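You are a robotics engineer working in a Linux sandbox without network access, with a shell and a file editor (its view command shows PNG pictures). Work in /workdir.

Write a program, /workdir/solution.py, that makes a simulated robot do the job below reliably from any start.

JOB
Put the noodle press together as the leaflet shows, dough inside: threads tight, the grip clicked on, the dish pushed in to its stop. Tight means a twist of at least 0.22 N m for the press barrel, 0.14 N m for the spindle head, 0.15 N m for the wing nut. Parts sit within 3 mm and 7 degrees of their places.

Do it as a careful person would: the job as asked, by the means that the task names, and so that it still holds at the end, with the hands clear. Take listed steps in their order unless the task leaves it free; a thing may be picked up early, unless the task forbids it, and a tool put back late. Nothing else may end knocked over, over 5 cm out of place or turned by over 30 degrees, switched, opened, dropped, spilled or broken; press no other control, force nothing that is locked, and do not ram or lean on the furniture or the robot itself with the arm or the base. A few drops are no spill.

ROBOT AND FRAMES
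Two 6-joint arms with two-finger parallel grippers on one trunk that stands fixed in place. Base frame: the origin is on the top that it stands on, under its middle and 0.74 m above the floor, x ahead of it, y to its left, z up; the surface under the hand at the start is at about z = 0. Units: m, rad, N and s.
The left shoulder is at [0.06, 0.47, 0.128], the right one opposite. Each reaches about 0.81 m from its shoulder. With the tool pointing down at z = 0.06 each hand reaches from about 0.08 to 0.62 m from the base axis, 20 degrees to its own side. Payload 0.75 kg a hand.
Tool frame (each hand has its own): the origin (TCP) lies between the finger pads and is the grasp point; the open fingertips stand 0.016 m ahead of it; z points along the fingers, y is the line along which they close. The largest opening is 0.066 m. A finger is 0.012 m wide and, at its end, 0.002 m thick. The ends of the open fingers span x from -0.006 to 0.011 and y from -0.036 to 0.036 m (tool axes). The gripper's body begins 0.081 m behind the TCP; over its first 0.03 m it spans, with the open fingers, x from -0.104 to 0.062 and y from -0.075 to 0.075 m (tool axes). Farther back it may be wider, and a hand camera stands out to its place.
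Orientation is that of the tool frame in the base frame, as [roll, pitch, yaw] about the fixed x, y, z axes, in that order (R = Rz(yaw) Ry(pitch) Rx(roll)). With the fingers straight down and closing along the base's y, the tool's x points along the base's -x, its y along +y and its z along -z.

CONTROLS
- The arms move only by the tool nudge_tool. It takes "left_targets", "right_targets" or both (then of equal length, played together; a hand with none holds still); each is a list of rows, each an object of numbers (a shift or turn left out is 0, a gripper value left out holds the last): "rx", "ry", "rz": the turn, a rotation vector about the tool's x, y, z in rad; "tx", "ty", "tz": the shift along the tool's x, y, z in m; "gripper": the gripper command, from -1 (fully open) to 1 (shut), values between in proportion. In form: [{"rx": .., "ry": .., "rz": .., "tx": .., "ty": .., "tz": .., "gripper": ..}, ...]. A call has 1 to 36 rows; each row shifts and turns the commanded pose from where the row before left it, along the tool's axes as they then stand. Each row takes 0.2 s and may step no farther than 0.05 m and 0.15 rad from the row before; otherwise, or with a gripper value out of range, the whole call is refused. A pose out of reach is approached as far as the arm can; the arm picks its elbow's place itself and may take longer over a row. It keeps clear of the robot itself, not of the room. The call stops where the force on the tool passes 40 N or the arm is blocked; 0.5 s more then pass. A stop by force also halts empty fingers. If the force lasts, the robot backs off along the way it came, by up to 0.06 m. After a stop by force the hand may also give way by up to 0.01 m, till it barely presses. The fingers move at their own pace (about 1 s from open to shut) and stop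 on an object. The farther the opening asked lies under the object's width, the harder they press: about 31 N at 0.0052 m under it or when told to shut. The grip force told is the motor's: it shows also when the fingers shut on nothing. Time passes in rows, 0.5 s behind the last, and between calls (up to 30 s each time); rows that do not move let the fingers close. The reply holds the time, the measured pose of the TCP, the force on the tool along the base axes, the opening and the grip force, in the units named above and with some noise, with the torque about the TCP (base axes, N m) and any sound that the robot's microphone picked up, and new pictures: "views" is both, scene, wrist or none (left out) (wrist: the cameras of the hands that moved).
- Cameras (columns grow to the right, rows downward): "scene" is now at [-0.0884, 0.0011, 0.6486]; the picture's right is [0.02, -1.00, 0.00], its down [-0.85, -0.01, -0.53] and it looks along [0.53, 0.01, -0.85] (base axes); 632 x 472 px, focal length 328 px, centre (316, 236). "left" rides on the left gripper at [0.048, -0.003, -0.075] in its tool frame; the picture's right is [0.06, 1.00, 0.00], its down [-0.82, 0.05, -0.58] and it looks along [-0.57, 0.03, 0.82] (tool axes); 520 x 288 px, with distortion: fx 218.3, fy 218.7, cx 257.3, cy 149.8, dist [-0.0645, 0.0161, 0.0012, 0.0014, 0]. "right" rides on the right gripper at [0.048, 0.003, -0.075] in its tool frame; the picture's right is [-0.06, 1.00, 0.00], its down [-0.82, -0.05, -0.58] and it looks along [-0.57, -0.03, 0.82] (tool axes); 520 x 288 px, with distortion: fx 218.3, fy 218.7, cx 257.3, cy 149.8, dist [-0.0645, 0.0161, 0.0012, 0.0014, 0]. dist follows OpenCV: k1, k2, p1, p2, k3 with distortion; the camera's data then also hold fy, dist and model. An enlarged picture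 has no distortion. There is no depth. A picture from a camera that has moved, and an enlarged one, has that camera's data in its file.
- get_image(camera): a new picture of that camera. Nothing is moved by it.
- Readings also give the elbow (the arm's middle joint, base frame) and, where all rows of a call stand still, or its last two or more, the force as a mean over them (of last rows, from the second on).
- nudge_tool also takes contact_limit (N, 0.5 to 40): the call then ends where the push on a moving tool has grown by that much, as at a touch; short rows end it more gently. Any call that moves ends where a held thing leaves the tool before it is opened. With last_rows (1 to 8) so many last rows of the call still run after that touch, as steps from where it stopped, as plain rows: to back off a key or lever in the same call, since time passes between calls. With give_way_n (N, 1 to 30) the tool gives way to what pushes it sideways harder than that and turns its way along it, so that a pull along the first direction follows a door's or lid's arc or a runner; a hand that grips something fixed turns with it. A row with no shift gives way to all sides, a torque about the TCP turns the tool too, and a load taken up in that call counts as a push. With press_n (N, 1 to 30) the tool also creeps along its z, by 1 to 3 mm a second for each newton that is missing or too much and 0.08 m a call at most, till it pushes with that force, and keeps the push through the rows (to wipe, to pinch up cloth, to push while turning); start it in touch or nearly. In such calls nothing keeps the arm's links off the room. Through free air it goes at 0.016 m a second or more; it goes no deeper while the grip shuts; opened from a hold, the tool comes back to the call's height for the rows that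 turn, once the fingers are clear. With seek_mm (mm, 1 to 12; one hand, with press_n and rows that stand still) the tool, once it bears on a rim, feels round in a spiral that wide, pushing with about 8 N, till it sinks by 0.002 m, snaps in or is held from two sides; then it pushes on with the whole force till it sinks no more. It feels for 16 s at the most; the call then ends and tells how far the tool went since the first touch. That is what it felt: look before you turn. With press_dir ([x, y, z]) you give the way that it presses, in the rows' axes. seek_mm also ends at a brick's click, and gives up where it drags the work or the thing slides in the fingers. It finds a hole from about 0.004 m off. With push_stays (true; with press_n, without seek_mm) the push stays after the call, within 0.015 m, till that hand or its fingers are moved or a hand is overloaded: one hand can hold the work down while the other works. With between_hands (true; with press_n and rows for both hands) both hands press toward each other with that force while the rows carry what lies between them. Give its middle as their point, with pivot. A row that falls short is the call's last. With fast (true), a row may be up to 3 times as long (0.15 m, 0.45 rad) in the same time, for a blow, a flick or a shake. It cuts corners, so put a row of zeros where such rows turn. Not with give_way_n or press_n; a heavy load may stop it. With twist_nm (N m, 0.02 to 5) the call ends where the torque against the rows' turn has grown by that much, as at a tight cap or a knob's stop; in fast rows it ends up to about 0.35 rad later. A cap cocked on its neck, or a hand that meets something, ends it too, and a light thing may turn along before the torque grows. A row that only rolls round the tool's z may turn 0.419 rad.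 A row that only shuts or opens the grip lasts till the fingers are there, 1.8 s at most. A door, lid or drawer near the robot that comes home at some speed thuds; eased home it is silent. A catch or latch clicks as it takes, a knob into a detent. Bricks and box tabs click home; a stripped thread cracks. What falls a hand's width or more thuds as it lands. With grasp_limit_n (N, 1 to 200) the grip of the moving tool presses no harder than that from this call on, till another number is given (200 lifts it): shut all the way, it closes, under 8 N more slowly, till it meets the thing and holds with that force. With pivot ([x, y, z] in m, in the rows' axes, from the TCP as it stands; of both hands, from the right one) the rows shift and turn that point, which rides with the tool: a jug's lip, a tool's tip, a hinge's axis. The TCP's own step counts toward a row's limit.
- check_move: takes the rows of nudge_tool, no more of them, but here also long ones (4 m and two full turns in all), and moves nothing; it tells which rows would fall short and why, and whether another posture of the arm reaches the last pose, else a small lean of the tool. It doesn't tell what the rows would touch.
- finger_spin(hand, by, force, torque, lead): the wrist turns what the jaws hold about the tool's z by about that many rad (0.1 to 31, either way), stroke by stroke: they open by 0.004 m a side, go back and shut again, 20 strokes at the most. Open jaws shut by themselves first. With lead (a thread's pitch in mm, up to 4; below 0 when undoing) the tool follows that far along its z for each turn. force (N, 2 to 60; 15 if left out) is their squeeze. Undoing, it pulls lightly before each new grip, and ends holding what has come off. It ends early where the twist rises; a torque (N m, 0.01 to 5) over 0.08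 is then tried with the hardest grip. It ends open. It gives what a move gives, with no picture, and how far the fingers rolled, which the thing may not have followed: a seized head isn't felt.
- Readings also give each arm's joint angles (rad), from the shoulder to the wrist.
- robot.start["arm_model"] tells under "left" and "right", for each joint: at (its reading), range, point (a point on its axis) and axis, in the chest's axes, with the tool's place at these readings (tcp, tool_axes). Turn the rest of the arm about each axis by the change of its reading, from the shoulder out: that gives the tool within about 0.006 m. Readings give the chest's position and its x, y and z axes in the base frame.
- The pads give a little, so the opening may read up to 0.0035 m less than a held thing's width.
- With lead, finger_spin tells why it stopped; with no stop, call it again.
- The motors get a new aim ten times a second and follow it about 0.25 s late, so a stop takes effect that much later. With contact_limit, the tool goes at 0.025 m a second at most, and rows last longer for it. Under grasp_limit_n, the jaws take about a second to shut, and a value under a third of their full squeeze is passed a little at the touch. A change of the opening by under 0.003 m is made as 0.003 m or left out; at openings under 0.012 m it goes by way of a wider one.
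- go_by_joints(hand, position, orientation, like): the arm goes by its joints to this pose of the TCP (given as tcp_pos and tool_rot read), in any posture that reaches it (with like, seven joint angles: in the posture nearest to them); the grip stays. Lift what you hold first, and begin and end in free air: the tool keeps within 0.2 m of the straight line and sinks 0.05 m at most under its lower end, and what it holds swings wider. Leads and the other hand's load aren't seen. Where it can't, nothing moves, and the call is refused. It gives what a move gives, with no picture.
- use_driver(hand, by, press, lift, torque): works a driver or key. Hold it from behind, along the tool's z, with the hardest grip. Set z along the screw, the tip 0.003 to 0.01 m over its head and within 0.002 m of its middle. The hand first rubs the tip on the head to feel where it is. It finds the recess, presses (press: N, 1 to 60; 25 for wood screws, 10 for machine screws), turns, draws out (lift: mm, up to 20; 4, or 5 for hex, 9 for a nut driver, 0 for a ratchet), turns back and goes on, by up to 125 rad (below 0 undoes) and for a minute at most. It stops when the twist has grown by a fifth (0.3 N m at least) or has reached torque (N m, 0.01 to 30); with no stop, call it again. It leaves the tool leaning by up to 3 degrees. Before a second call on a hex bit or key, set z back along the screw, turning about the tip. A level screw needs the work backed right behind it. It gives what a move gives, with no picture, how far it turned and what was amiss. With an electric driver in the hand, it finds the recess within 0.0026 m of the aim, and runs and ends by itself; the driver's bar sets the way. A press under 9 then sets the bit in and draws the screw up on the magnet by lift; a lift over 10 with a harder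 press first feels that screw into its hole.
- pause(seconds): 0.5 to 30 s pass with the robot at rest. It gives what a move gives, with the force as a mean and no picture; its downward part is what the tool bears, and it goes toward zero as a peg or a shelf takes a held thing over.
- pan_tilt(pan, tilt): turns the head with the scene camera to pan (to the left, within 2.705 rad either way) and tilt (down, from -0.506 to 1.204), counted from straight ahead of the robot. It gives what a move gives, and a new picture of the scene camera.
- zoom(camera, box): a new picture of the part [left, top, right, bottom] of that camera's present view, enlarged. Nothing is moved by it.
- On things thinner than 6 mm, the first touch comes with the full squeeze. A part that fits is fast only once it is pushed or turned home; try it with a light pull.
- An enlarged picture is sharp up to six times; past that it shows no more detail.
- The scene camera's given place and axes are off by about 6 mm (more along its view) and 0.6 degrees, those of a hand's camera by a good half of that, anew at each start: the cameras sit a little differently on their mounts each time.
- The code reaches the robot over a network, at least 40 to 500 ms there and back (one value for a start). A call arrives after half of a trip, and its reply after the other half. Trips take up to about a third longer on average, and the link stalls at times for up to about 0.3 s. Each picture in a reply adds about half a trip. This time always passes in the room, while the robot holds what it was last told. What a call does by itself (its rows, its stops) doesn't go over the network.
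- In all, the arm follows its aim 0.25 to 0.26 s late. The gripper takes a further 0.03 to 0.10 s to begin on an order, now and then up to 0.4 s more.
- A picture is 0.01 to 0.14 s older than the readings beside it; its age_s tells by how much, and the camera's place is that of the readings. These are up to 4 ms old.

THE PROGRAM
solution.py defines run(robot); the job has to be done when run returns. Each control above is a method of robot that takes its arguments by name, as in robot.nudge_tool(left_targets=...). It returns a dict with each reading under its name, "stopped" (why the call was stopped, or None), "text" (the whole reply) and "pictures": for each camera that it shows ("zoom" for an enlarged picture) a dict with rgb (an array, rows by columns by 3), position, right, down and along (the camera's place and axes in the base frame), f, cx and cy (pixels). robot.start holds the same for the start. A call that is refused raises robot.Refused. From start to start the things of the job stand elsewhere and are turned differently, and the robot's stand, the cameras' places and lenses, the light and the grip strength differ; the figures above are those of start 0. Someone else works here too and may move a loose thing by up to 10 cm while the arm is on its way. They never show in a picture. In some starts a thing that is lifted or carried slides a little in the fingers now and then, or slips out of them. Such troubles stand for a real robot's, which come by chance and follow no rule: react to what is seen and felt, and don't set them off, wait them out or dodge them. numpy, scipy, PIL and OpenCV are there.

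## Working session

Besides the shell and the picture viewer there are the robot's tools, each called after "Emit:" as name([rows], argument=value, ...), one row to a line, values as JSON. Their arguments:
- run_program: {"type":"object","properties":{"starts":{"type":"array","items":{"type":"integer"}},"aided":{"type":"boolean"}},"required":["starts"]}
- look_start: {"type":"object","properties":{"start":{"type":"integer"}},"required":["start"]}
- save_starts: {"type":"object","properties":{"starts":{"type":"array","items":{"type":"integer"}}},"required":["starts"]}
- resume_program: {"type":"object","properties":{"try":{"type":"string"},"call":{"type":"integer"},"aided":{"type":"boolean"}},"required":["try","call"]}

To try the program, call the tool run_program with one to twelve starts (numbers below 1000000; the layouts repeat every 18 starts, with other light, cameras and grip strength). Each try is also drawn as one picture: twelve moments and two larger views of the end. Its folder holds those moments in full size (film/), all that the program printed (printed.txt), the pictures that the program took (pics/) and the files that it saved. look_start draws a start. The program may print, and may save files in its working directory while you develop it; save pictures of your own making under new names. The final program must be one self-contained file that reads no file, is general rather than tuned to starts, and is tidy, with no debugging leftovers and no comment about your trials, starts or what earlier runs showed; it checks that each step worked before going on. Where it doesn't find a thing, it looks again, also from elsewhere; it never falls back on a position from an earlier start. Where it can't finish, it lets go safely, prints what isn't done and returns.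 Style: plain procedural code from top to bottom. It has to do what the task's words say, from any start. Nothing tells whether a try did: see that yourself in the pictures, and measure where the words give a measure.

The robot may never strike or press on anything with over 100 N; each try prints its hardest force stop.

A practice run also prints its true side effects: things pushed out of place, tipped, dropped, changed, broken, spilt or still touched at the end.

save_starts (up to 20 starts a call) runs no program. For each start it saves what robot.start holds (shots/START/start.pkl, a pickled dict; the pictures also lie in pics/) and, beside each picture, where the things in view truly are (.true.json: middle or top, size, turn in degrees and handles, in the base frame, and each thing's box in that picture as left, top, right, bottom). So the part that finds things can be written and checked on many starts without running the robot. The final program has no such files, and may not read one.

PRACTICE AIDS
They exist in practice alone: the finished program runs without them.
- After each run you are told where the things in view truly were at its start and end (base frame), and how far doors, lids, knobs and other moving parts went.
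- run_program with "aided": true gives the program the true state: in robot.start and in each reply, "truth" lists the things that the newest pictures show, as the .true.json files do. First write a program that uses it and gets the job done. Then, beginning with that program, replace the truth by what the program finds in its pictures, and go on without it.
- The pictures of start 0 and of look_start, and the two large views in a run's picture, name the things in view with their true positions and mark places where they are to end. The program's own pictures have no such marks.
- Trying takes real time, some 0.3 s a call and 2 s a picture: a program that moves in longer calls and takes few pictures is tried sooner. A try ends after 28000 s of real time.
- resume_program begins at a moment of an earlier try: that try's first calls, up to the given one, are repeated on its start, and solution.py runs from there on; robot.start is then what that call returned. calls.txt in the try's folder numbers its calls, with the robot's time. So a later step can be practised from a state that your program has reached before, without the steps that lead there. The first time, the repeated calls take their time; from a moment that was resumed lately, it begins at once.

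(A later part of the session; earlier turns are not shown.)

```bash
cd /workdir; cat src/f_find.py src/g_move.py
```

```text
# ---------------------------------------------------------------- finding things

# Colours as log(red / green) and log(blue / green), taken relative to the table top's.
COLOURS = {"table": (0.01, 0.01), "grey": (0.17, 0.04), "beige": (0.27, -0.21), "wood": (0.39, -0.28),
           "brass": (0.41, -0.62), "teal": (-0.47, 0.28), "blue": (-0.29, 0.45), "red": (0.85, -0.1)}
MATERIALS = [*COLOURS, "black", "odd"]
CELL = 2 * MM
GRID = np.dstack([*np.meshgrid(np.arange(0.02, 0.73, CELL), np.arange(-0.76, 0.76, CELL), indexing="ij")])
# For each thing: its main colour, its width in the map (mm) and the ways that it can rest.
LYING = about_x(np.pi / 2)
LOOKS = {
    "leaflet": ("grey", 150, [np.eye(4)]),
    "beige": ("beige", 240, [np.eye(4)]),
    "blue": ("blue", 240, [np.eye(4)]),
    "stand": ("teal", 140, [np.eye(4)]),
    "dish": ("grey", 76, [np.eye(4)]),
    "head": ("brass", 56, [np.eye(4), LYING, about_x(113 * DEG)]),
    "barrel": ("grey", 62, [np.eye(4), about_x(94 * DEG), about_x(np.pi)]),
    "dough": ("grey", 44, [np.eye(4), about_x(16 * DEG), LYING]),
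    "die": ("brass", 46, [np.eye(4), about_x(14 * DEG)]),
    "crank": ("teal", 44, [about_x(roll * DEG) for roll in (0, 28, -28, 90, -90)] + [about_y(-18 * DEG) @ about_x(np.pi)]),
    "grip": ("wood", 26, [np.eye(4), about_x(87 * DEG), about_x(112 * DEG), about_x(65 * DEG), about_x(np.pi)]),
    "nut": ("brass", 24, [np.eye(4)] + [LYING @ about_z(roll * DEG) for roll in (0, 19, -19)]),
}
ROUND = ("head", "barrel", "dough", "die", "grip")
FLAT = ("leaflet", "beige", "blue", "stand")


def logs_of(view):
    logs = np.log(cv2.GaussianBlur(view["rgb"].astype(np.float32), (0, 0), 0.8) + 4)
    return np.dstack([logs[..., 0] - logs[..., 1], logs[..., 2] - logs[..., 1], logs[..., 1]])


def palette_of(views):
    """The materials' colours and brightness in this light; the table is the greenest third of the pictures."""
    logs = np.vstack([logs_of(view)[::3, ::3].reshape(-1, 3) for view in views])
    green = -logs[:, :2].max(1)
    palette = np.c_[list(COLOURS.values()), np.zeros(len(COLOURS))] + np.median(logs[green > np.percentile(green, 65)], 0)
    nearest = np.linalg.norm(logs[:, None, :2] - palette[:, :2], axis=2).argmin(1)
    for board in map(MATERIALS.index, ("beige", "blue")):
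        if (nearest == board).sum() > 200:
            palette[board] = np.median(logs[nearest == board], 0)
    return palette.astype(np.float32)


def materials_in(view):
    if "materials" not in view:
        logs, palette = logs_of(view), lenses[view["camera"]]["palette"]
        distances = np.array([np.hypot(logs[..., 0] - red, logs[..., 1] - blue) for red, blue, _ in palette])
        found, off = distances.argmin(0).astype(np.uint8), distances.min(0)
        light = logs[..., 2] - palette[found, 2]
        table, grey, beige, blue = (found == MATERIALS.index(name) for name in ("table", "grey", "beige", "blue"))
        found[table & (off > 0.08) | blue & (off > 0.12) | beige & ((off > 0.07) | (np.abs(light) > 0.25))] = MATERIALS.index("odd")
        found[(table | grey) & (light < -0.85)] = MATERIALS.index("black")
        view["materials"] = found
    return view["materials"]


def silhouette(view, bodies, without=()):
    """Where the bodies lie in the picture, less their pieces of the given materials."""
    mask = np.zeros(view["size"][::-1], np.uint8)
    for body in bodies:
        for hull in body["model"]["hulls"]:
            if hull["material"] not in without:
                corners = project(view, carry(body["pose"], hull["points"])).clip(-5000, 5000)
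                cv2.fillConvexPoly(mask, cv2.convexHull(corners.round().astype(np.int32)), 1)
    return mask


def likeness(view, name):
    """1 where the picture has the thing's colour and 0.5 on other foreground, unless a known thing is there."""
    view["pose"] = camera_of(view["camera"])[0]
    worth = [1 if material == LOOKS[name][0] else 0 if material in ("table", "beige", "blue", "black") or name in FLAT
             else 0.5 for material in MATERIALS]
    known = silhouette(view, [body_of(other) for other in things if other != name], ("beige", "blue"))
    return np.float32(worth)[materials_in(view)] * (cv2.dilate(known, np.ones((7, 7))) == 0)


def from_above(views, masks, height):
    """The pictures' masks drawn into one map of the plane at this height."""
    points = np.dstack([GRID, np.full(GRID.shape[:2], height)])
    return np.max([cv2.remap(mask.astype(np.float32), project(view, points).astype(np.float32), None, cv2.INTER_LINEAR)
                   for view, mask in zip(views, masks)], 0)


def likely_spots(views, name):
    """The places on the table that look most like the thing, best first."""
    height = 0 if name in FLAT else 15 * MM
    mask = from_above(views, [likeness(view, name) for view in views], height) * link["table"]
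    if name == "leaflet":
        strips = cv2.blur(mask, (210, 12), borderType=cv2.BORDER_CONSTANT)
        row = np.argmax(strips.max(1) > 0.5)
        return [np.r_[GRID[row, np.argmax(strips[min(row + 6, len(mask) - 1)])] + [SHAPES[name]["middle"][0], 0], 0]]
    size, spots = round(LOOKS[name][1] * MM / CELL), []
    density = cv2.blur(cv2.blur(mask, (size, size)), (size // 2, size // 2))
    while len(spots) < 4 and density.max() > 0.1:
        row, column = np.unravel_index(density.argmax(), density.shape)
        spots.append(np.r_[GRID[row, column], height])
        cv2.circle(density, (int(column), int(row)), size, 0, -1)
    return spots


def floor_under(points):
    """The height of the table, a board, its bars or the stand's plate under each point."""
    heights = np.zeros(len(points))
    for name, count in (("beige", 1), ("blue", 3), ("stand", 1)):
        if name in things and not carrier_of(name):
            local = carry(inverse(pose_of(name)), points)[:, :2]
            for hull in SHAPES[name]["hulls"][:count]:
                low, high = hull["points"].min(0), hull["points"].max(0)
                heights = np.maximum(heights, ((local > low[:2]) & (local < high[:2])).all(1) * high[2])
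    return heights


def resting(name, frame):
    """The pose lowered or raised till the thing rests on what lies under it."""
    if name in FLAT:
        return shift(*frame[:2, 3]) @ about_z(yaw_of(frame))
    points = carry(frame, SHAPES[name]["points"])
    return shift(z=(floor_under(points) - points[:, 2]).max()) @ frame


def colour_match(view, body):
    """How well the thing's colour fills the body's silhouette and ends at its outline."""
    like, inside = likeness(view, body["name"]), silhouette(view, [body])
    around = cv2.dilate(inside, np.ones((25, 25))) > inside
    return like[inside > 0].sum() / max(inside.sum(), 1) - like[around].sum() / max(around.sum(), 1)


def rest_spread(name, frame):
    """How closely a resting pose is known (mm, degrees): loosely where the thing may lean on an edge."""
    if name in FLAT:
        return [6, 6, 0.3], [0.15, 0.15, 6]
    points = carry(frame, SHAPES[name]["points"])
    points = np.vstack([points.mean(0) + (points - points.mean(0)) * share for share in (0.4, 0.7, 1.1)])
    return ([4, 4, 3], [7, 7, 8]) if np.ptp(floor_under(points)) > MM else ([4, 4, 0.7], [1.5, 1.5, 8])


def best_rest(view, name, spot):
    """The resting pose near the spot that suits the picture best, and its merit."""
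    shape, others = SHAPES[name], [body for body in occluders(view) if body["name"] not in (name, "beige", "blue")]
    core = np.average([hull["middle"] for hull in shape["hulls"]], 0, [hull["radius"] ** 3 for hull in shape["hulls"]])
    wander = np.diag(spread([np.clip(shape["radius"] / MM / 5, 5, 14)] * 2 + [0.1], [0.1, 0.1, 3]) ** 2)
    found = []
    for rest in LOOKS[name][2]:
        tried, odds = [], -0.2 * (rest[2, 2] < -0.9 or name == "dough" and rest[2, 2] < 0.5)
        headings = np.arange(0, 180 if name in ("beige", "dish") else 360, 6 if name in FLAT else 10)
        if name == "leaflet":
            headings = np.arange(-21, 22, 3)
        if name in ROUND and abs(rest[2, 2]) > 0.99:
            headings = [0]
        for heading in headings:
            frame = resting(name, shift(*spot) @ about_z(heading * DEG) @ rest @ shift(*-core))
            if name != "leaflet":
                now = carry(frame, core)
                frame = resting(name, shift(*on_plane(view, project(view, spot), now[2]) - now) @ frame)
            body = {"name": name, "model": shape, "pose": frame}
            score, twist = guesses(view, [body], wander, count=560)[0]
            tried.append((score, odds, displaced([body], twist)[0]))
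        found += sorted(tried, key=lambda item: -item[0])[:4]
    results = []
    for _, odds, body in found:
        body.update(pose=resting(name, body["pose"]), slopes=0)
        prior = expectation(view, [body])[1] + np.diag(spread(*rest_spread(name, body["pose"])) ** 2)
        body = displaced([body], fit(view, [body], prior, np.zeros(6), others, (10, 8, 5, 3))[0])[0]
        results.append((agreement(view, body, others)[0] + 0.5 * colour_match(view, body) + odds, body["pose"]))
    return max(results, key=lambda result: result[0])


def find(views, name):
    """Searches the views for the thing, enlarges the likely spots and takes the best fit into the belief."""
    things.pop(name, None)
    results = []
    for spot in likely_spots(views, name):
        reach = SHAPES[name]["radius"] + 20 * MM
        view = snapshot(views[0]["camera"], spot + reach * np.vstack([np.eye(3), -np.eye(3)]))
        results.append((*best_rest(view, name, spot), view))
        if results[-1][0] > 0.92:
            break
    merit, frame, view = max(results, key=lambda result: result[0], default=(0, None, None))
    if merit < 0.8:
        return False
    believe(name, resting(name, frame) if name in FLAT else frame, None, *rest_spread(name, frame))
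    return name == "leaflet" or name in observe(view, [body_of(name)])


def survey():
    """Pictures of the two halves of the table; the first ones also tell where the table and the napkin are."""
    views = [snapshot("scene", [[0.1, 0.02 * -side, 0], [0.7, 0.02 * -side, 0], [0.3, 0.62 * side, 0]]) for side in (1, -1)]
    if "table" not in link:
        lenses["scene"]["palette"] = palette_of(views)
        top, red = [np.uint8(from_above(views, [materials_in(view) == MATERIALS.index(material) for view in views],
                                        15 * MM) > 0.5) for material in ("table", "red")]
        top = cv2.fillConvexPoly(0 * top, cv2.convexHull(cv2.findNonZero(cv2.erode(top, np.ones((9, 9))))), 1)
        _, patches, sizes, _ = cv2.connectedComponentsWithStats(cv2.dilate(red, np.ones((13, 13))))
        cloth = (patches > 0) & (sizes[patches, cv2.CC_STAT_AREA] > 2000)
        link["table"] = top * ~cloth * (np.linalg.norm(GRID, axis=2) > 0.08)
        folds = GRID[::4, ::4][cv2.erode(np.uint8(cloth), np.ones((17, 17)))[::4, ::4] > 0]
        link["cloth"] = np.c_[folds, np.full(len(folds), 0.025)]
    return views


# ---------------------------------------------------------------- moving the arms

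OPEN = 65.9 * MM
PLAY = np.array([4.5, 28, 8.2, 3.5, 2, 4.5]) / 1000
SAFE_RANGE = np.array([[-2.9, 2.9], [-1.6, 1.15], [0.56, 2.85], [-2.9, 2.9], [0.25, 2.12], [-2.98, 2.98]])


def slack_of(joints):
    """How far the joints are from their safe limits, and the wrist from the waist's axis, in rad."""
    if joints is None:
        return -1.0
    outward = UPPER_ARM * np.sin(joints[1] + CRANKED) + FOREARM * np.sin(joints[1] + joints[2])
    return min((joints - SAFE_RANGE[:, 0]).min(), (SAFE_RANGE[:, 1] - joints).min(), 6 * (outward - 0.1))


def joints_for(hand, tool):
    """The joint readings at which the tool truly has this pose, or None."""
    own = errors[SLOTS[hand]]
    joints = backward(hand, shift(*-own[6:9]) @ tool @ inverse(nudged(own[9:15])))
    return None if joints is None else joints - own[:6]


def play_of(hand):
    """How far each joint may trail its aim; the shoulder's friction grows with the reach."""
    wrist = links_of(hand, arms[hand]["joints"])[4][:3, 3]
    return PLAY * [1, np.linalg.norm((wrist - shoulder(hand))[:2]), 1, 1, 1, 1]


def row_of(change):
    return dict(zip(("tx", "ty", "tz", "rx", "ry", "rz"), map(float, np.r_[change[:3, 3], turn_of(change)])))


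def leg(hand, start, end, pace=1.0):
    """Postures on the way from start to end, near enough to each other for one row each."""
    tools = [forward(hand, joints) for joints in np.linspace(start, end, 7)]
    far, angle = 6 * np.max([gap(a, b) for a, b in zip(tools, tools[1:])], 0)
    count = int(max(far / 0.038, angle / 0.125, np.abs(end - start).max() / 0.15) / pace) + 1
    return list(np.linspace(start, end, count + 1)[1:])


def drive(hand, postures, pace=1.0, touching=False):
    """Runs the joints through the postures, with the aim leading each joint by its play."""
    arm, play = arms[hand], play_of(hand)
    start = now = arm["joints"]
    lead, aims = (arm["aim"] - now).clip(-play, play), [arm["aim"]]
    for posture in postures:
        lead = np.where(np.abs(posture - now) > 0.0008, 0.9 * play * np.sign(posture - now), lead)
        if np.abs(now + lead - aims[-1]).max() > 0.002:
            aims += leg(hand, aims[-1], now + lead)
        aims += leg(hand, aims[-1], posture + lead, pace)
        now = posture
    aims[-1:] = [aims[-1] + (aims[-2] - aims[-1]) * share for share in (0.45, 0.15, 0)]
    tools = [forward(hand, aim) for aim in aims]
    rows = [row_of(inverse(a) @ b) for a, b in zip(tools, tools[1:])]
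    for first in range(0, len(rows), 36):
        reply = call("nudge_tool", **{hand + "_targets": rows[first:first + 36]})
        if reply["stopped"] or "out of reach" in reply["text"]:
            arm["aim"] = arm["joints"]
            if "left the tool" in str(reply["stopped"]):
                arm["held"] = np.inf
            raise Setback(reply["stopped"] or f"the {hand} arm fell short")
    arm["aim"] = aims[-1]
    if not touching:
        lag, moved = aims[-1] - arm["joints"], (arm["joints"] - start) * np.sign(lead) > 0.002
        lag = np.where(moved, (lag + play * np.sign(lead)) / 2, lag)
        arm["aim"] = arm["joints"] + lag.clip(-1.2 * play, 1.2 * play)


def line_between(start, goal):
    """Poses along the straight way to the goal."""
    far, angle = gap(start, goal)
    count = int(max(far / 0.01, angle / 0.08)) + 1
    return [pose(start[:3, :3] @ turn(turn_of(inverse(start) @ goal) * k / count),
                 start[:3, 3] + (goal - start)[:3, 3] * k / count) for k in range(1, count + 1)]


def glide(hand, goal, pace=1.0, touching=False):
    """Moves the tool along a straight line."""
    postures = [joints_for(hand, tool) for tool in line_between(pose_of(hand), goal)]
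    if min(map(slack_of, postures)) < -0.2:
        raise Setback(f"the {hand} arm does not reach")
    if carry(goal, np.vstack(HAND_SOLIDS) * MM)[:, 2].min() < 0:
        raise Setback(f"the {hand} hand would meet the table")
    drive(hand, postures, pace, touching)


def settle(hand, goal, within=0.8 * MM, tries=4):
    """Moves the tool to the goal and corrects what the soft joints leave over."""
    for _ in range(tries):
        off = np.linalg.norm((pose_of(hand) - goal)[:3, 3] * [1, 1, 0.6])
        if off < within and gap(pose_of(hand), goal)[1] < 20 * within:
            break
        glide(hand, goal)


def press_down(hand, force, seconds):
    """Creeps down, or back up, till the tool presses with this force."""
    way = [float(value) for value in -pose_of(hand)[2, :3]]
    reply = call("nudge_tool", **{hand + "_targets": [{}] * (5 * seconds)}, press_n=force, press_dir=way)
    arms[hand]["aim"] = arms[hand]["joints"]
    return reply


def set_jaws(hand, width, force=200):
    order = float(np.clip(1 - 2 * width / OPEN, -1, 1))
    return call("nudge_tool", **{hand + "_targets": [{"gripper": order}]}, grasp_limit_n=force)


# ---------------------------------------------------------------- keeping clear

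def surface(shape, spacing):
    """Points spread over the faces of a model."""
    points = []
    for hull in shape["hulls"]:
        for corners in hull["points"][ConvexHull(hull["points"]).simplices]:
            shares = np.linspace(0, 1, int(np.linalg.norm(corners - np.roll(corners, 1, 0), axis=1).max() / spacing * 2) + 2)
            points += [corners[0] + (corners[1] - corners[0]) * u + np.outer(shares[shares <= 1.001 - u], corners[2] - corners[0])
                       for u in shares]
    points = np.vstack(points)
    return points[np.unique(np.round(points / spacing), axis=0, return_index=True)[1]]


SURFACES = {name: surface(shape, np.clip(shape["radius"] / 14, 3 * MM, 12 * MM)) for name, shape in SHAPES.items()}
TRUNK = surface(model([("black", lathe((48, 0), (48, 60))), ("black", lathe((30, 60), (30, 500)))]
                      + [("black", lathe((100, 0), (100, 150), (40, 250)) + shoulder(hand) * [1, 1, 0] / MM) for hand in SIDE]),
                15 * MM)


def obstacles(without=()):
    """Points on everything that stands on the table."""
    clouds = [carry(pose_of(name), SURFACES[name]) for name in things if name not in without and not carrier_of(name)]
    return np.vstack([TRUNK, link.get("cloth", TRUNK[:0]), *clouds])


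def bulk_of(solids):
    """Corners and face planes of convex solids given in mm."""
    planes = [np.unique(ConvexHull(points * MM).equations.round(5), axis=0) for points in solids]
    corners, most = np.vstack(solids) * MM, max(map(len, planes))
    return {"corners": corners, "low": corners.min(0) - 0.03, "high": corners.max(0) + 0.03,
            "planes": np.float32([np.resize(rows, (most, 4)) for rows in planes]).transpose(1, 0, 2).copy()}


def hand_solids(width):
    sections = [(-3, 8, 0, 2, 16), (-12, 15, 0, 15, -15), (-26, 27, 0, 29, -48), (-26, 27, 0, 29, -76)]
    return HAND_SOLIDS + [np.vstack([finger_section(*a, side), finger_section(*b, side)]) + [0, side * width / MM / 2, 0]
                          for a, b in zip(sections, sections[1:]) for side in (1, -1)]


@functools.cache
def hand_bulk(width):
    return bulk_of(hand_solids(width))


def present_bulk(hand):
    """The hand as it is, with a box round what it holds."""
    solids = hand_solids(arms[hand]["width"])
    for name in things:
        if carrier_of(name) == hand:
            limits = np.c_[SHAPES[name]["points"].min(0), SHAPES[name]["points"].max(0)]
            solids.append(carry(inverse(pose_of(hand)) @ pose_of(name), box(*limits.ravel())) / MM)
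    return bulk_of(solids)


def room(tool, bulk, cloud):
    """The distance from the bulk at this pose to the nearest of the points, up to 30 mm."""
    local = np.float32(inverse(tool)[:3, :3] @ cloud.T + inverse(tool)[:3, 3:])
    local = local[:, ((local > bulk["low"][:, None]) & (local < bulk["high"][:, None])).all(0)]
    sides = bulk["planes"] @ np.vstack([local, np.ones_like(local[:1])])
    return float(sides.max(0).min(initial=0.03))


def arm_room(hand, joints, bulk, cloud):
    """The distance from the hand and forearm to the table and the points."""
    own = errors[SLOTS[hand]]
    links = [shift(*own[6:9]) @ frame for frame in links_of(hand, joints + own[:6])]
    local = carry(inverse(links[3]), cloud[cloud[:, 2] > 0.05])
    local[:, 2] = np.maximum(np.abs(local[:, 2] - SIDE[hand] * FOREARM / 2) - FOREARM / 2, 0)
    return min(room(links[6], bulk, cloud), carry(links[6], bulk["corners"])[:, 2].min(),
               np.linalg.norm(local, axis=1).min() - 0.04)


def travel(hand, goal):
    """Takes the tool through free air to the goal, by a way round where the straight one is blocked."""
    for other in SIDE:
        if other != hand:
            park(other)
    move_freely(hand, goal)


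def free_way(start, end, clear):
    """Postures from start to end with clear legs between them, grown at random from both ends; or None."""
    if clear(start, end):
        return [start, end]
    trees = [[start]], [[end]]
    for attempt in range(500):
        own, other = trees[attempt % 2], trees[1 - attempt % 2]
        way = own[RANDOM.integers(min(len(own), 1 + attempt // 30))]
        step = way[-1] + RANDOM.uniform(0.1, 0.5) * RANDOM.standard_normal(6) * [0.4, 0.7, 0.7, 0.5, 0.7, 0.7]
        if clear(way[-1], step):
            own.append(way + [step])
            for partner in sorted(other, key=lambda branch: np.linalg.norm(branch[-1] - step))[:2]:
                if clear(step, partner[-1]):
                    return (own[-1] + partner[::-1])[::-1 if attempt % 2 else 1]
    return None


def move_freely(hand, goal):
    start, end = arms[hand]["joints"], joints_for(hand, goal)
    if slack_of(end) < -0.1:
        raise Setback(f"the {hand} arm does not reach")
    bulk, cloud = present_bulk(hand), obstacles()
    ends = [(joints, arm_room(hand, joints, bulk, cloud) - 2 * MM) for joints in (start, end)]
    least = min(slack_of(start), slack_of(end), 0) - 0.01
    if ends[1][1] < -4 * MM:
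        raise Setback(f"there is no room for the {hand} hand")

    def blocked(joints):
        needed = min(margin, *(free + 0.04 * np.linalg.norm(joints - near) for near, free in ends))
        return slack_of(joints) < least or arm_room(hand, joints, bulk, cloud) < needed

    def clear(a, b):
        shares = RANDOM.permutation(np.linspace(0, 1, int(np.abs(b - a).max() / 0.03) + 2))
        return not any(blocked(a + (b - a) * share) for share in (1, *shares))

    for margin in (25 * MM, 14 * MM, 7 * MM):
        way = free_way(start, end, clear)
        if way:
            drive(hand, way[1:])
            return
    raise Setback(f"no free way for the {hand} arm")


def park(hand):
    goal = pose(DOWN, [0.25, 0.5 * SIDE[hand], 0.28])
    if gap(pose_of(hand), goal)[0] > 0.03:
        move_freely(hand, goal)
```

```bash
cd /workdir; cat src/h_hold.py
```

```text
# ---------------------------------------------------------------- choosing a grasp

PINCH = np.array([1.0, 0, 9]) * MM
# Where each thing is pinched (mm), its width there (mm) and the squeeze (N).
# The crank can be held by its pin as well, the nut by its hub, and the stand by the barrel's collar.
HOLDS = {"stand": ((0, 0, 53.5), 49, 200), "die": ((0, 0, 9.5), 48.2, 200), "barrel": ((0, 0, 48), 50.2, 200),
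         "dough": ((0, 0, 32), 36.5, 2), "head": ((0, 0, 15), 57.8, 200), "crank": ((2, 0, 9.5), 22.6, 200),
         "nut": ((0, 0, 14.5), 39.8, 200), "grip": ((0, 0, 19), 21.5, 200), "dish": ((30, 34.3, 13), 2.8, 200),
         "pin": ((57.2, 0, 25), 7.6, 200), "hub": ((0, 0, 12), 16.8, 200), "collar": ((0, 0, 58), 57.8, 200)}
TILTS = np.array([0, 15, 30, 40, 45, 50, 55, 70, 90, 110, 130, 135]) * DEG
TILTS = np.r_[TILTS, -TILTS[1:]]
BODY = bulk_of(HAND_SOLIDS)


def grasp_at(point, azimuth, tilt=0.0, roll=0.0):
    """The tool's pose in a thing's frame that pinches it at the point (mm); tilt 0 is from straight above."""
    return shift(*np.array(point) * MM) @ about_z(azimuth) @ about_x(roll) @ about_y(tilt) @ DOWN @ shift(*-PINCH)


def grasps_of(hold, frame, tilts=TILTS):
    """Ways to hold a thing that has this pose, with the fingers about side by side and pointing more or less down."""
    upright, (point, width, force) = frame[2, 2] > 0.8, HOLDS[hold]
    if hold == "dish":
        ways = [(np.multiply(point, (end, side, 1)), azimuth, -12 * DEG * side * np.cos(azimuth))
                for end in (1, -1) for side in (1, -1) for azimuth in (0, np.pi)]
    elif hold == "crank":
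        ways = [(point, azimuth, 0) for azimuth in (0, np.pi) if upright]
    elif hold == "nut":
        ways = [(point, azimuth, 0) for azimuth in (np.pi / 2, -np.pi / 2)]
    else:
        across = np.arctan2(frame[2, 1], frame[2, 0])
        turns = range(0, 360, 15) if abs(frame[2, 2]) > 0.8 else (0, 180, 14, 194, -14, 166, 26, 206, -26, 154)
        ways = [(point, across + turned * DEG, 0) for turned in turns]
    low = hold == "nut" and not upright and abs(frame[2, 0]) > 0.1
    grasps = [{"pose": grasp_at(point, azimuth, tilt, roll), "hold": hold, "azimuth": azimuth, "tilt": tilt,
               "low": low, "width": width * MM, "open": min(OPEN, (width + (9 if low else 20)) * MM), "force": force}
              for point, azimuth, roll in ways for tilt in tilts if not low or 60 * DEG < abs(tilt) < 120 * DEG]
    return [grasp for grasp in grasps if (frame @ grasp["pose"])[2, 2] < -0.6]


def finger_points(grasp):
    """Corners along the fingers' lower ends, open and shut."""
    return np.vstack([finger_section(-3 - 0.29 * up, 8 + 0.23 * up, 0, 2 + 0.42 * up, 16 - up, side) * MM
                      + [0, side * width / 2, 0] for up in (0, 6, 14) for side in (1, -1)
                      for width in (grasp["open"], grasp["width"])])


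def depth_of(tool, grasp):
    """How far the fingertips would lie below the table or a board."""
    points = carry(tool, finger_points(grasp))
    return (floor_under(points) - points[:, 2]).max()


def above_floor(frame, grasp):
    """The tool's pose for the grasp, raised so that the fingertips stay clear of what the thing lies on."""
    tool = frame @ grasp["pose"]
    return shift(z=max(0, depth_of(tool, grasp) + 1.2 * MM)) @ tool


def way_to(tool):
    """The tool's poses on its approach, which is short high up, where the arms' reach is scarce."""
    return [tool @ shift(z=-back) for back in ((0.07, 0.03, 0) if tool[2, 3] < 0.12 else (0.028, 0.014, 0))]


def ease_of(hand, tools):
    """How far from its joints' limits the arm stays at the first and last of the poses."""
    return min(slack_of(joints_for(hand, tool)) for tool in (tools[0], tools[-1]))


def room_for(hand, name, tools, opening):
    """The clearance of the fingers and of the rest of the arm at these poses."""
    parts, everything, bulk = obstacles((name, "beige", "blue")), obstacles((name,)), hand_bulk(opening)
    return (min(room(tool, bulk, parts) for tool in tools),
            min(arm_room(hand, joints_for(hand, tool), BODY, everything) for tool in tools))


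def picks(name, frame, grasps, hands, count=30):
    """Those of the grasps that one of the arms can reach with room to spare, best first."""
    options = []
    for grasp in grasps:
        for hand in hands:
            if ease_of(hand, way_to(frame @ grasp["pose"])) > 0:
                tool = above_floor(frame, grasp)
                ease, lifted = ease_of(hand, way_to(tool)), gap(tool, frame @ grasp["pose"])[0] / MM
                if ease > 0 and lifted < (14 if grasp["low"] else 6):
                    cost = (3 * max(0, 0.4 - ease) + 0.15 * lifted + 1 + tool[2, 2] + 2 * abs(tool[2, 1])
                            + RANDOM.uniform(0, link["variety"]))
                    options.append({**grasp, "hand": hand, "tool": tool, "cost": cost + grasp.get("cost", 0)})
    found = []
    for option in sorted(options, key=lambda option: option["cost"]):
        fingers, body = room_for(option["hand"], name, way_to(option["tool"]), option["open"])
        if fingers > (1.5 * MM if option["tool"][2, 3] < 0.06 else -MM) and body > 5 * MM:
            option["cost"] += max(0, 1 - fingers / (12 * MM)) + max(0, 1 - body / (20 * MM))
            found.append(option)
            if len(found) == count:
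                break
    return sorted(found, key=lambda option: option["cost"])


# ---------------------------------------------------------------- taking and setting down

def reattach(name, on, shifts, turns):
    believe(name, pose_of(name), on, shifts, turns)


def spot(name, camera, shifts, turns):
    """Looks for a thing where it should be, then more widely; returns its agreement, or 0 if it is not seen."""
    for scale in (1, 3):
        doubt(name, np.multiply(shifts, scale), np.multiply(turns, scale))
        seen = look(camera, points_of(name, 0.02))
        if name in seen:
            return seen[name]
    return 0


def approach(name, grasp):
    """Brings the open hand close to a thing, looking at it twice on the way."""
    hand, least = grasp["hand"], 0.45 if name in ("stand", "barrel", "head") else 0.58
    set_jaws(hand, grasp["open"])
    travel(hand, way_to(above_floor(pose_of(name), grasp))[0])
    for stage in (0, 1):
        settle(hand, way_to(above_floor(pose_of(name), grasp))[stage], 4 * MM, 2)
        before = pose_of(name)
        if spot(name, hand, [1.5, 1.5, 0.2], [1, 1, 2]) < least or gap(before, pose_of(name))[0] > 0.012:
            link["missed"] = name
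            raise Setback(f"the {name} is not where it was")


def pinch(name, grasp, width, force):
    """Shuts the fingers on the thing, which they move to their middle."""
    hand = grasp["hand"]
    for _ in range(3):
        set_jaws(hand, width, force)
        if arms[hand]["width"] < grasp["width"] + 1.5 * MM:
            break
    if not -4.5 * MM < arms[hand]["width"] - grasp["width"] < 3 * MM:
        withdraw(hand, 4 * MM * UP)
        raise Setback(f"the {name} is not between the fingers")
    arms[hand].update(held=min(arms[hand]["width"], grasp["width"]), picked=pose_of(hand))
    offset = (inverse(pose_of(hand)) @ pose_of(name) @ grasp["pose"])[1, 3]
    believe(name, shift(*-offset * pose_of(hand)[:3, 1]) @ pose_of(name), hand, 1.0, 2.0)


def scoop(name, grasp):
    """Catches a nut that lies on a wing tip lightly by its tips, rolls it level and slides the fingers deeper."""
    hand = grasp["hand"]
    glide(hand, shift(z=-4 * MM) @ above_floor(pose_of(name), grasp), touching=True)
    pinch(name, grasp, grasp["width"] - 8 * MM, 4)
    frame = pose_of(name)
    level = frame @ about_z(wrap(np.arctan2(frame[2, 1], frame[2, 0]) - np.pi / 2, np.pi))
    glide(hand, tool_for(name, shift(z=MM) @ level), 0.5, touching=True)
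    if holds(hand):
        deeper = shift(*-14 * MM * UP - 6 * MM * frame[:3, 2]) @ pose_of(hand)
        glide(hand, shift(z=max(0, depth_of(deeper, grasp) - 5 * MM)) @ deeper, 0.5, touching=True)
    pinch(name, grasp, grasp["width"] - 8 * MM, grasp["force"])
    doubt(name, [3, 0.3, 3], [3, 15, 3])


def take(name, grasp):
    approach(name, grasp)
    settle(grasp["hand"], shift(z=3 * MM * grasp["low"]) @ above_floor(pose_of(name), grasp), 1.2 * MM, 5)
    if grasp["low"]:
        scoop(name, grasp)
    else:
        pinch(name, grasp, 0, grasp["force"])


def tool_for(name, frame):
    """The pose of the carrying tool that puts the thing at this pose."""
    return frame @ inverse(things[name]["local"])


def holds(hand):
    return arms[hand]["width"] > arms[hand]["held"] - 5 * MM


def check_hold(name):
    """Makes sure that the thing is still held, and looks where it sits in the fingers."""
    hand = carrier_of(name)
    if not holds(hand):
        raise Setback(f"the {name} has left the fingers")
    if not spot(name, hand, [1.5, 0.3, 1.5], [1, 3, 1]):
        raise Setback(f"the {name} has slid in the fingers")


def withdraw(hand, way, pace=1.0):
    """Shifts the tool by as much of this way as is free and within the arm's reach."""
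    start, cloud, goal = pose_of(hand), obstacles(), None
    least = min(room(start, BODY, cloud) - MM, 6 * MM)
    for step in [shift(*way * share) @ start for share in np.linspace(0.1, 1, 10)]:
        if slack_of(joints_for(hand, step)) < -0.1 or room(step, BODY, cloud) < least:
            break
        goal = step
    if goal is not None:
        glide(hand, goal, pace)


def lift(name):
    withdraw(carrier_of(name), 0.035 * UP, 0.6)
    check_hold(name)


def let_go(name, on, shifts, turns, back=0.06):
    """Eases the push, opens the fingers and draws the hand back."""
    hand = carrier_of(name)
    drive(hand, [arms[hand]["joints"]], touching=True)
    reattach(name, on, shifts, turns)
    set_jaws(hand, min(OPEN, arms[hand]["width"] + 18 * MM))
    withdraw(hand, -back * pose_of(hand)[:3, 2])


def set_down(name, frame):
    hand = carrier_of(name)
    travel(hand, tool_for(name, shift(z=0.03) @ frame))
    check_hold(name)
    settle(hand, tool_for(name, shift(z=6 * MM) @ frame), 2 * MM, 3)
    for depth in (1, 3):
        glide(hand, tool_for(name, shift(z=-depth * MM) @ frame), touching=True)
    let_go(name, None, [2, 2, 0], [1, 1, 4])
    upright = frame[2, 2] > 0.9
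    frame = aligning(frame[:3, 2], UP) @ frame if upright else frame
    believe(name, resting(name, pose(frame, pose_of(name)[:3, 3])), None, 0.7, 1)
    if not spot(name, hand, [2, 2, 0.2], [1, 1, 4] if upright else [7, 7, 4]):
        link["missed"] = name
        raise Setback(f"the {name} did not stay where it was set down")


# ---------------------------------------------------------------- fetching a part

# The tilt in degrees at which a part lies on its side.
SIDEWAYS = {"barrel": 94, "dough": 90, "head": 90, "pin": 90, "nut": 90, "grip": 87}
LEAN = (-56 * DEG, 46 * DEG)


def free_spots(name):
    """Level places on the table or a board with free room round them, as (x, y, z, room)."""
    spots = GRID[::10, ::10][cv2.erode(link["table"], np.ones((41, 41)))[::10, ::10] > 0]
    cloud = np.vstack([obstacles((name, "beige", "blue"))[::5, :2], link["reserved"]])
    rim = circle(1, 0)[::2] * (np.linalg.norm((SHAPES[name]["points"] - SHAPES[name]["middle"])[:, :2], axis=1).max()
                               + 10 * MM)
    found = []
    for x, y in spots[(spots[:, 0] > 0.1) & (np.abs(spots[:, 1]) < 0.5)]:
        heights = floor_under(np.vstack([rim, 0.5 * rim]) + [x, y, 0])
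        free = np.linalg.norm(cloud - [x, y], axis=1).min() - np.linalg.norm(rim[0])
        if np.ptp(heights) < MM and free > 0.012:
            found.append((x, y, heights[0], free))
    return np.array(found).reshape(-1, 4)


def place_for(name, grasp, pitch, spots, good):
    """A pose at one of the spots, for which good holds, where the hand can set the thing down; or None."""
    hand, rest = grasp["hand"], about_y(pitch) @ about_z(-grasp["azimuth"])
    rest = shift(*-carry(rest, SHAPES[name]["middle"]) * [1, 1, 0]) @ rest
    rest = shift(z=-carry(rest, SHAPES[name]["points"])[:, 2].min()) @ rest
    rests, tries = [about_z(heading) @ rest for heading in np.arange(12) * 30 * DEG], 0
    for x, y, z, _ in spots[np.linalg.norm(spots[:, :2] - shoulder(hand)[:2], axis=1) < 0.7]:
        frames = [shift(x, y, z) @ rest for rest in rests]
        ways = [way_to(frame @ grasp["pose"]) for frame in frames]
        eases = np.array([min(ease_of(hand, way), 0.5) + RANDOM.uniform(0, 0.02) for way in ways])
        for index in np.argsort(-eases)[:(eases > 0.12).sum()][:4]:
            fingers, body = room_for(hand, name, ways[index], grasp["open"])
            if fingers > 12 * MM and body > 7 * MM and good(frames[index]):
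                return frames[index]
            tries += 1
        if tries > 60:
            break
    return None


def next_move(name, options, hands, ready):
    """One of the grasps, and a place that brings the part nearer to being ready for these hands."""
    frame, spots = pose_of(name), free_spots(name)
    far = np.min([np.linalg.norm(spots[:, :2] - shoulder(hand)[:2], axis=1) for hand in hands], 0)
    costs = (0.5 * np.linalg.norm(spots[:, :2] - frame[:2, 3], axis=1) - 5 * np.minimum(spots[:, 3], 0.07)
             + 2 * np.maximum(np.abs(far - 0.39) - 0.07, 0) + RANDOM.uniform(0, 0.03, len(spots)))
    spots, far = spots[np.argsort(costs)], far[np.argsort(costs)]
    lying = SIDEWAYS.get(options[0]["hold"], 0) * DEG if options else 0

    def can_stand(place):
        tilts = TILTS[(TILTS > LEAN[0]) & (TILTS < LEAN[1])]
        return picks(name, place, grasps_of(options[0]["hold"], place, tilts), SIDE, 1)

    def anywhere(place):
        return True

    def cost_of(move):
        grasp, pitch = move
        return grasp["cost"] + abs(grasp["tilt"] + pitch) / 2 + abs(pitch) / 4 + 0.5 * (grasp["hand"] not in hands)

    for pitches, within, good in (({0, lying, -lying}, 0.57, ready), ({0}, 1, anywhere), ({lying, -lying}, 1, can_stand)):
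        moves = [(grasp, pitch) for grasp in options for pitch in pitches if LEAN[0] < grasp["tilt"] + pitch < LEAN[1]
                 and (name != "crank" or pitch == 0 or good is can_stand)]
        kinds = {(grasp["hand"], grasp["tilt"], pitch): (grasp, pitch) for grasp, pitch in moves[::-1]}
        for grasp, pitch in sorted(kinds.values(), key=cost_of):
            place = place_for(name, grasp, pitch, spots[far < within], good)
            if place is not None:
                return grasp, place
    raise Setback(f"no arm can move the {name} on")


def shove(name):
    """Pushes a part that cannot be taken where it lies toward open ground, with the shut fingertips."""
    points, spots, options = points_of(name), free_spots(name), []
    middle = (points.min(0) + points.max(0)) / 2 * [1, 1, 0]
    spots = spots[np.min([np.linalg.norm(spots[:, :2] - shoulder(hand)[:2], axis=1) for hand in SIDE], 0) > 0.25]
    for heading in np.arange(0, 360, 15) * DEG:
        way = about_z(heading)[:3, 0]
        start, end = middle - (((middle - points) @ way).max() + 0.014) * way, middle + 0.03 * way
        heights = floor_under(np.vstack([np.linspace(start, end + 0.025 * way, 9) + offset for offset in circle(8 * MM, 0)]))
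        cost = np.linalg.norm(spots[:, :2] - end[:2], axis=1).min() + 5 * (heights.max() - points[:, 2].min())
        for hand in SIDE:
            for spin in np.arange(4) * np.pi / 2:
                tools = [shift(*place[:2], heights.max() + up) @ about_z(heading + spin) @ DOWN
                         for place, up in ((start, 0.08), (start, 0.02), (middle, 0.02), (end, 0.02))]
                if ease_of(hand, tools) > 0.05 and min(room_for(hand, name, tools, 0)) > 5 * MM:
                    options.append((cost + RANDOM.uniform(0, link["variety"] / 30), hand, tools))
    if options and pose_of(name)[2, 3] < 0.045:
        _, hand, tools = min(options, key=lambda option: option[0])
        set_jaws(hand, 0)
        travel(hand, tools[0])
        look(hand)
        settle(hand, tools[1], 2 * MM, 3)
        glide(hand, tools[-1], 0.3, touching=True)
        withdraw(hand, 0.06 * UP)
        link["missed"] = name


def move_on(name, hands, ready):
    """Moves a part to a better place, and plans that anew if the part turns in the fingers."""
    frame = pose_of(name)
    options = picks(name, frame, grasps_of(name, frame), SIDE, 200)
    if name == "crank" and not options:
        options = picks(name, frame, grasps_of("pin", frame), SIDE, 200)
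    try:
        grasp, place = next_move(name, options, hands, ready)
    except Setback:
        shove(name)
        raise
    take(name, grasp)
    lift(name)
    held = inverse(things[name]["local"])
    if gap(held, grasp["pose"])[1] > 6 * DEG:
        x, _, z = (about_z(-grasp["azimuth"]) @ held)[:3, 2]
        _, place = next_move(name, [{**grasp, "pose": held, "tilt": np.arctan2(-x, -z)}], hands, ready)
    set_down(name, place)


def fetch(name, hands, ready):
    """Takes a part with a grasp that ready offers, first turning it over or passing it on if there is none."""
    for _ in range(5):
        options = ready(pose_of(name))
        if options:
            take(name, options[0])
            lift(name)
            return
        move_on(name, hands, ready)
    raise Setback(f"the {name} does not get within reach")
```

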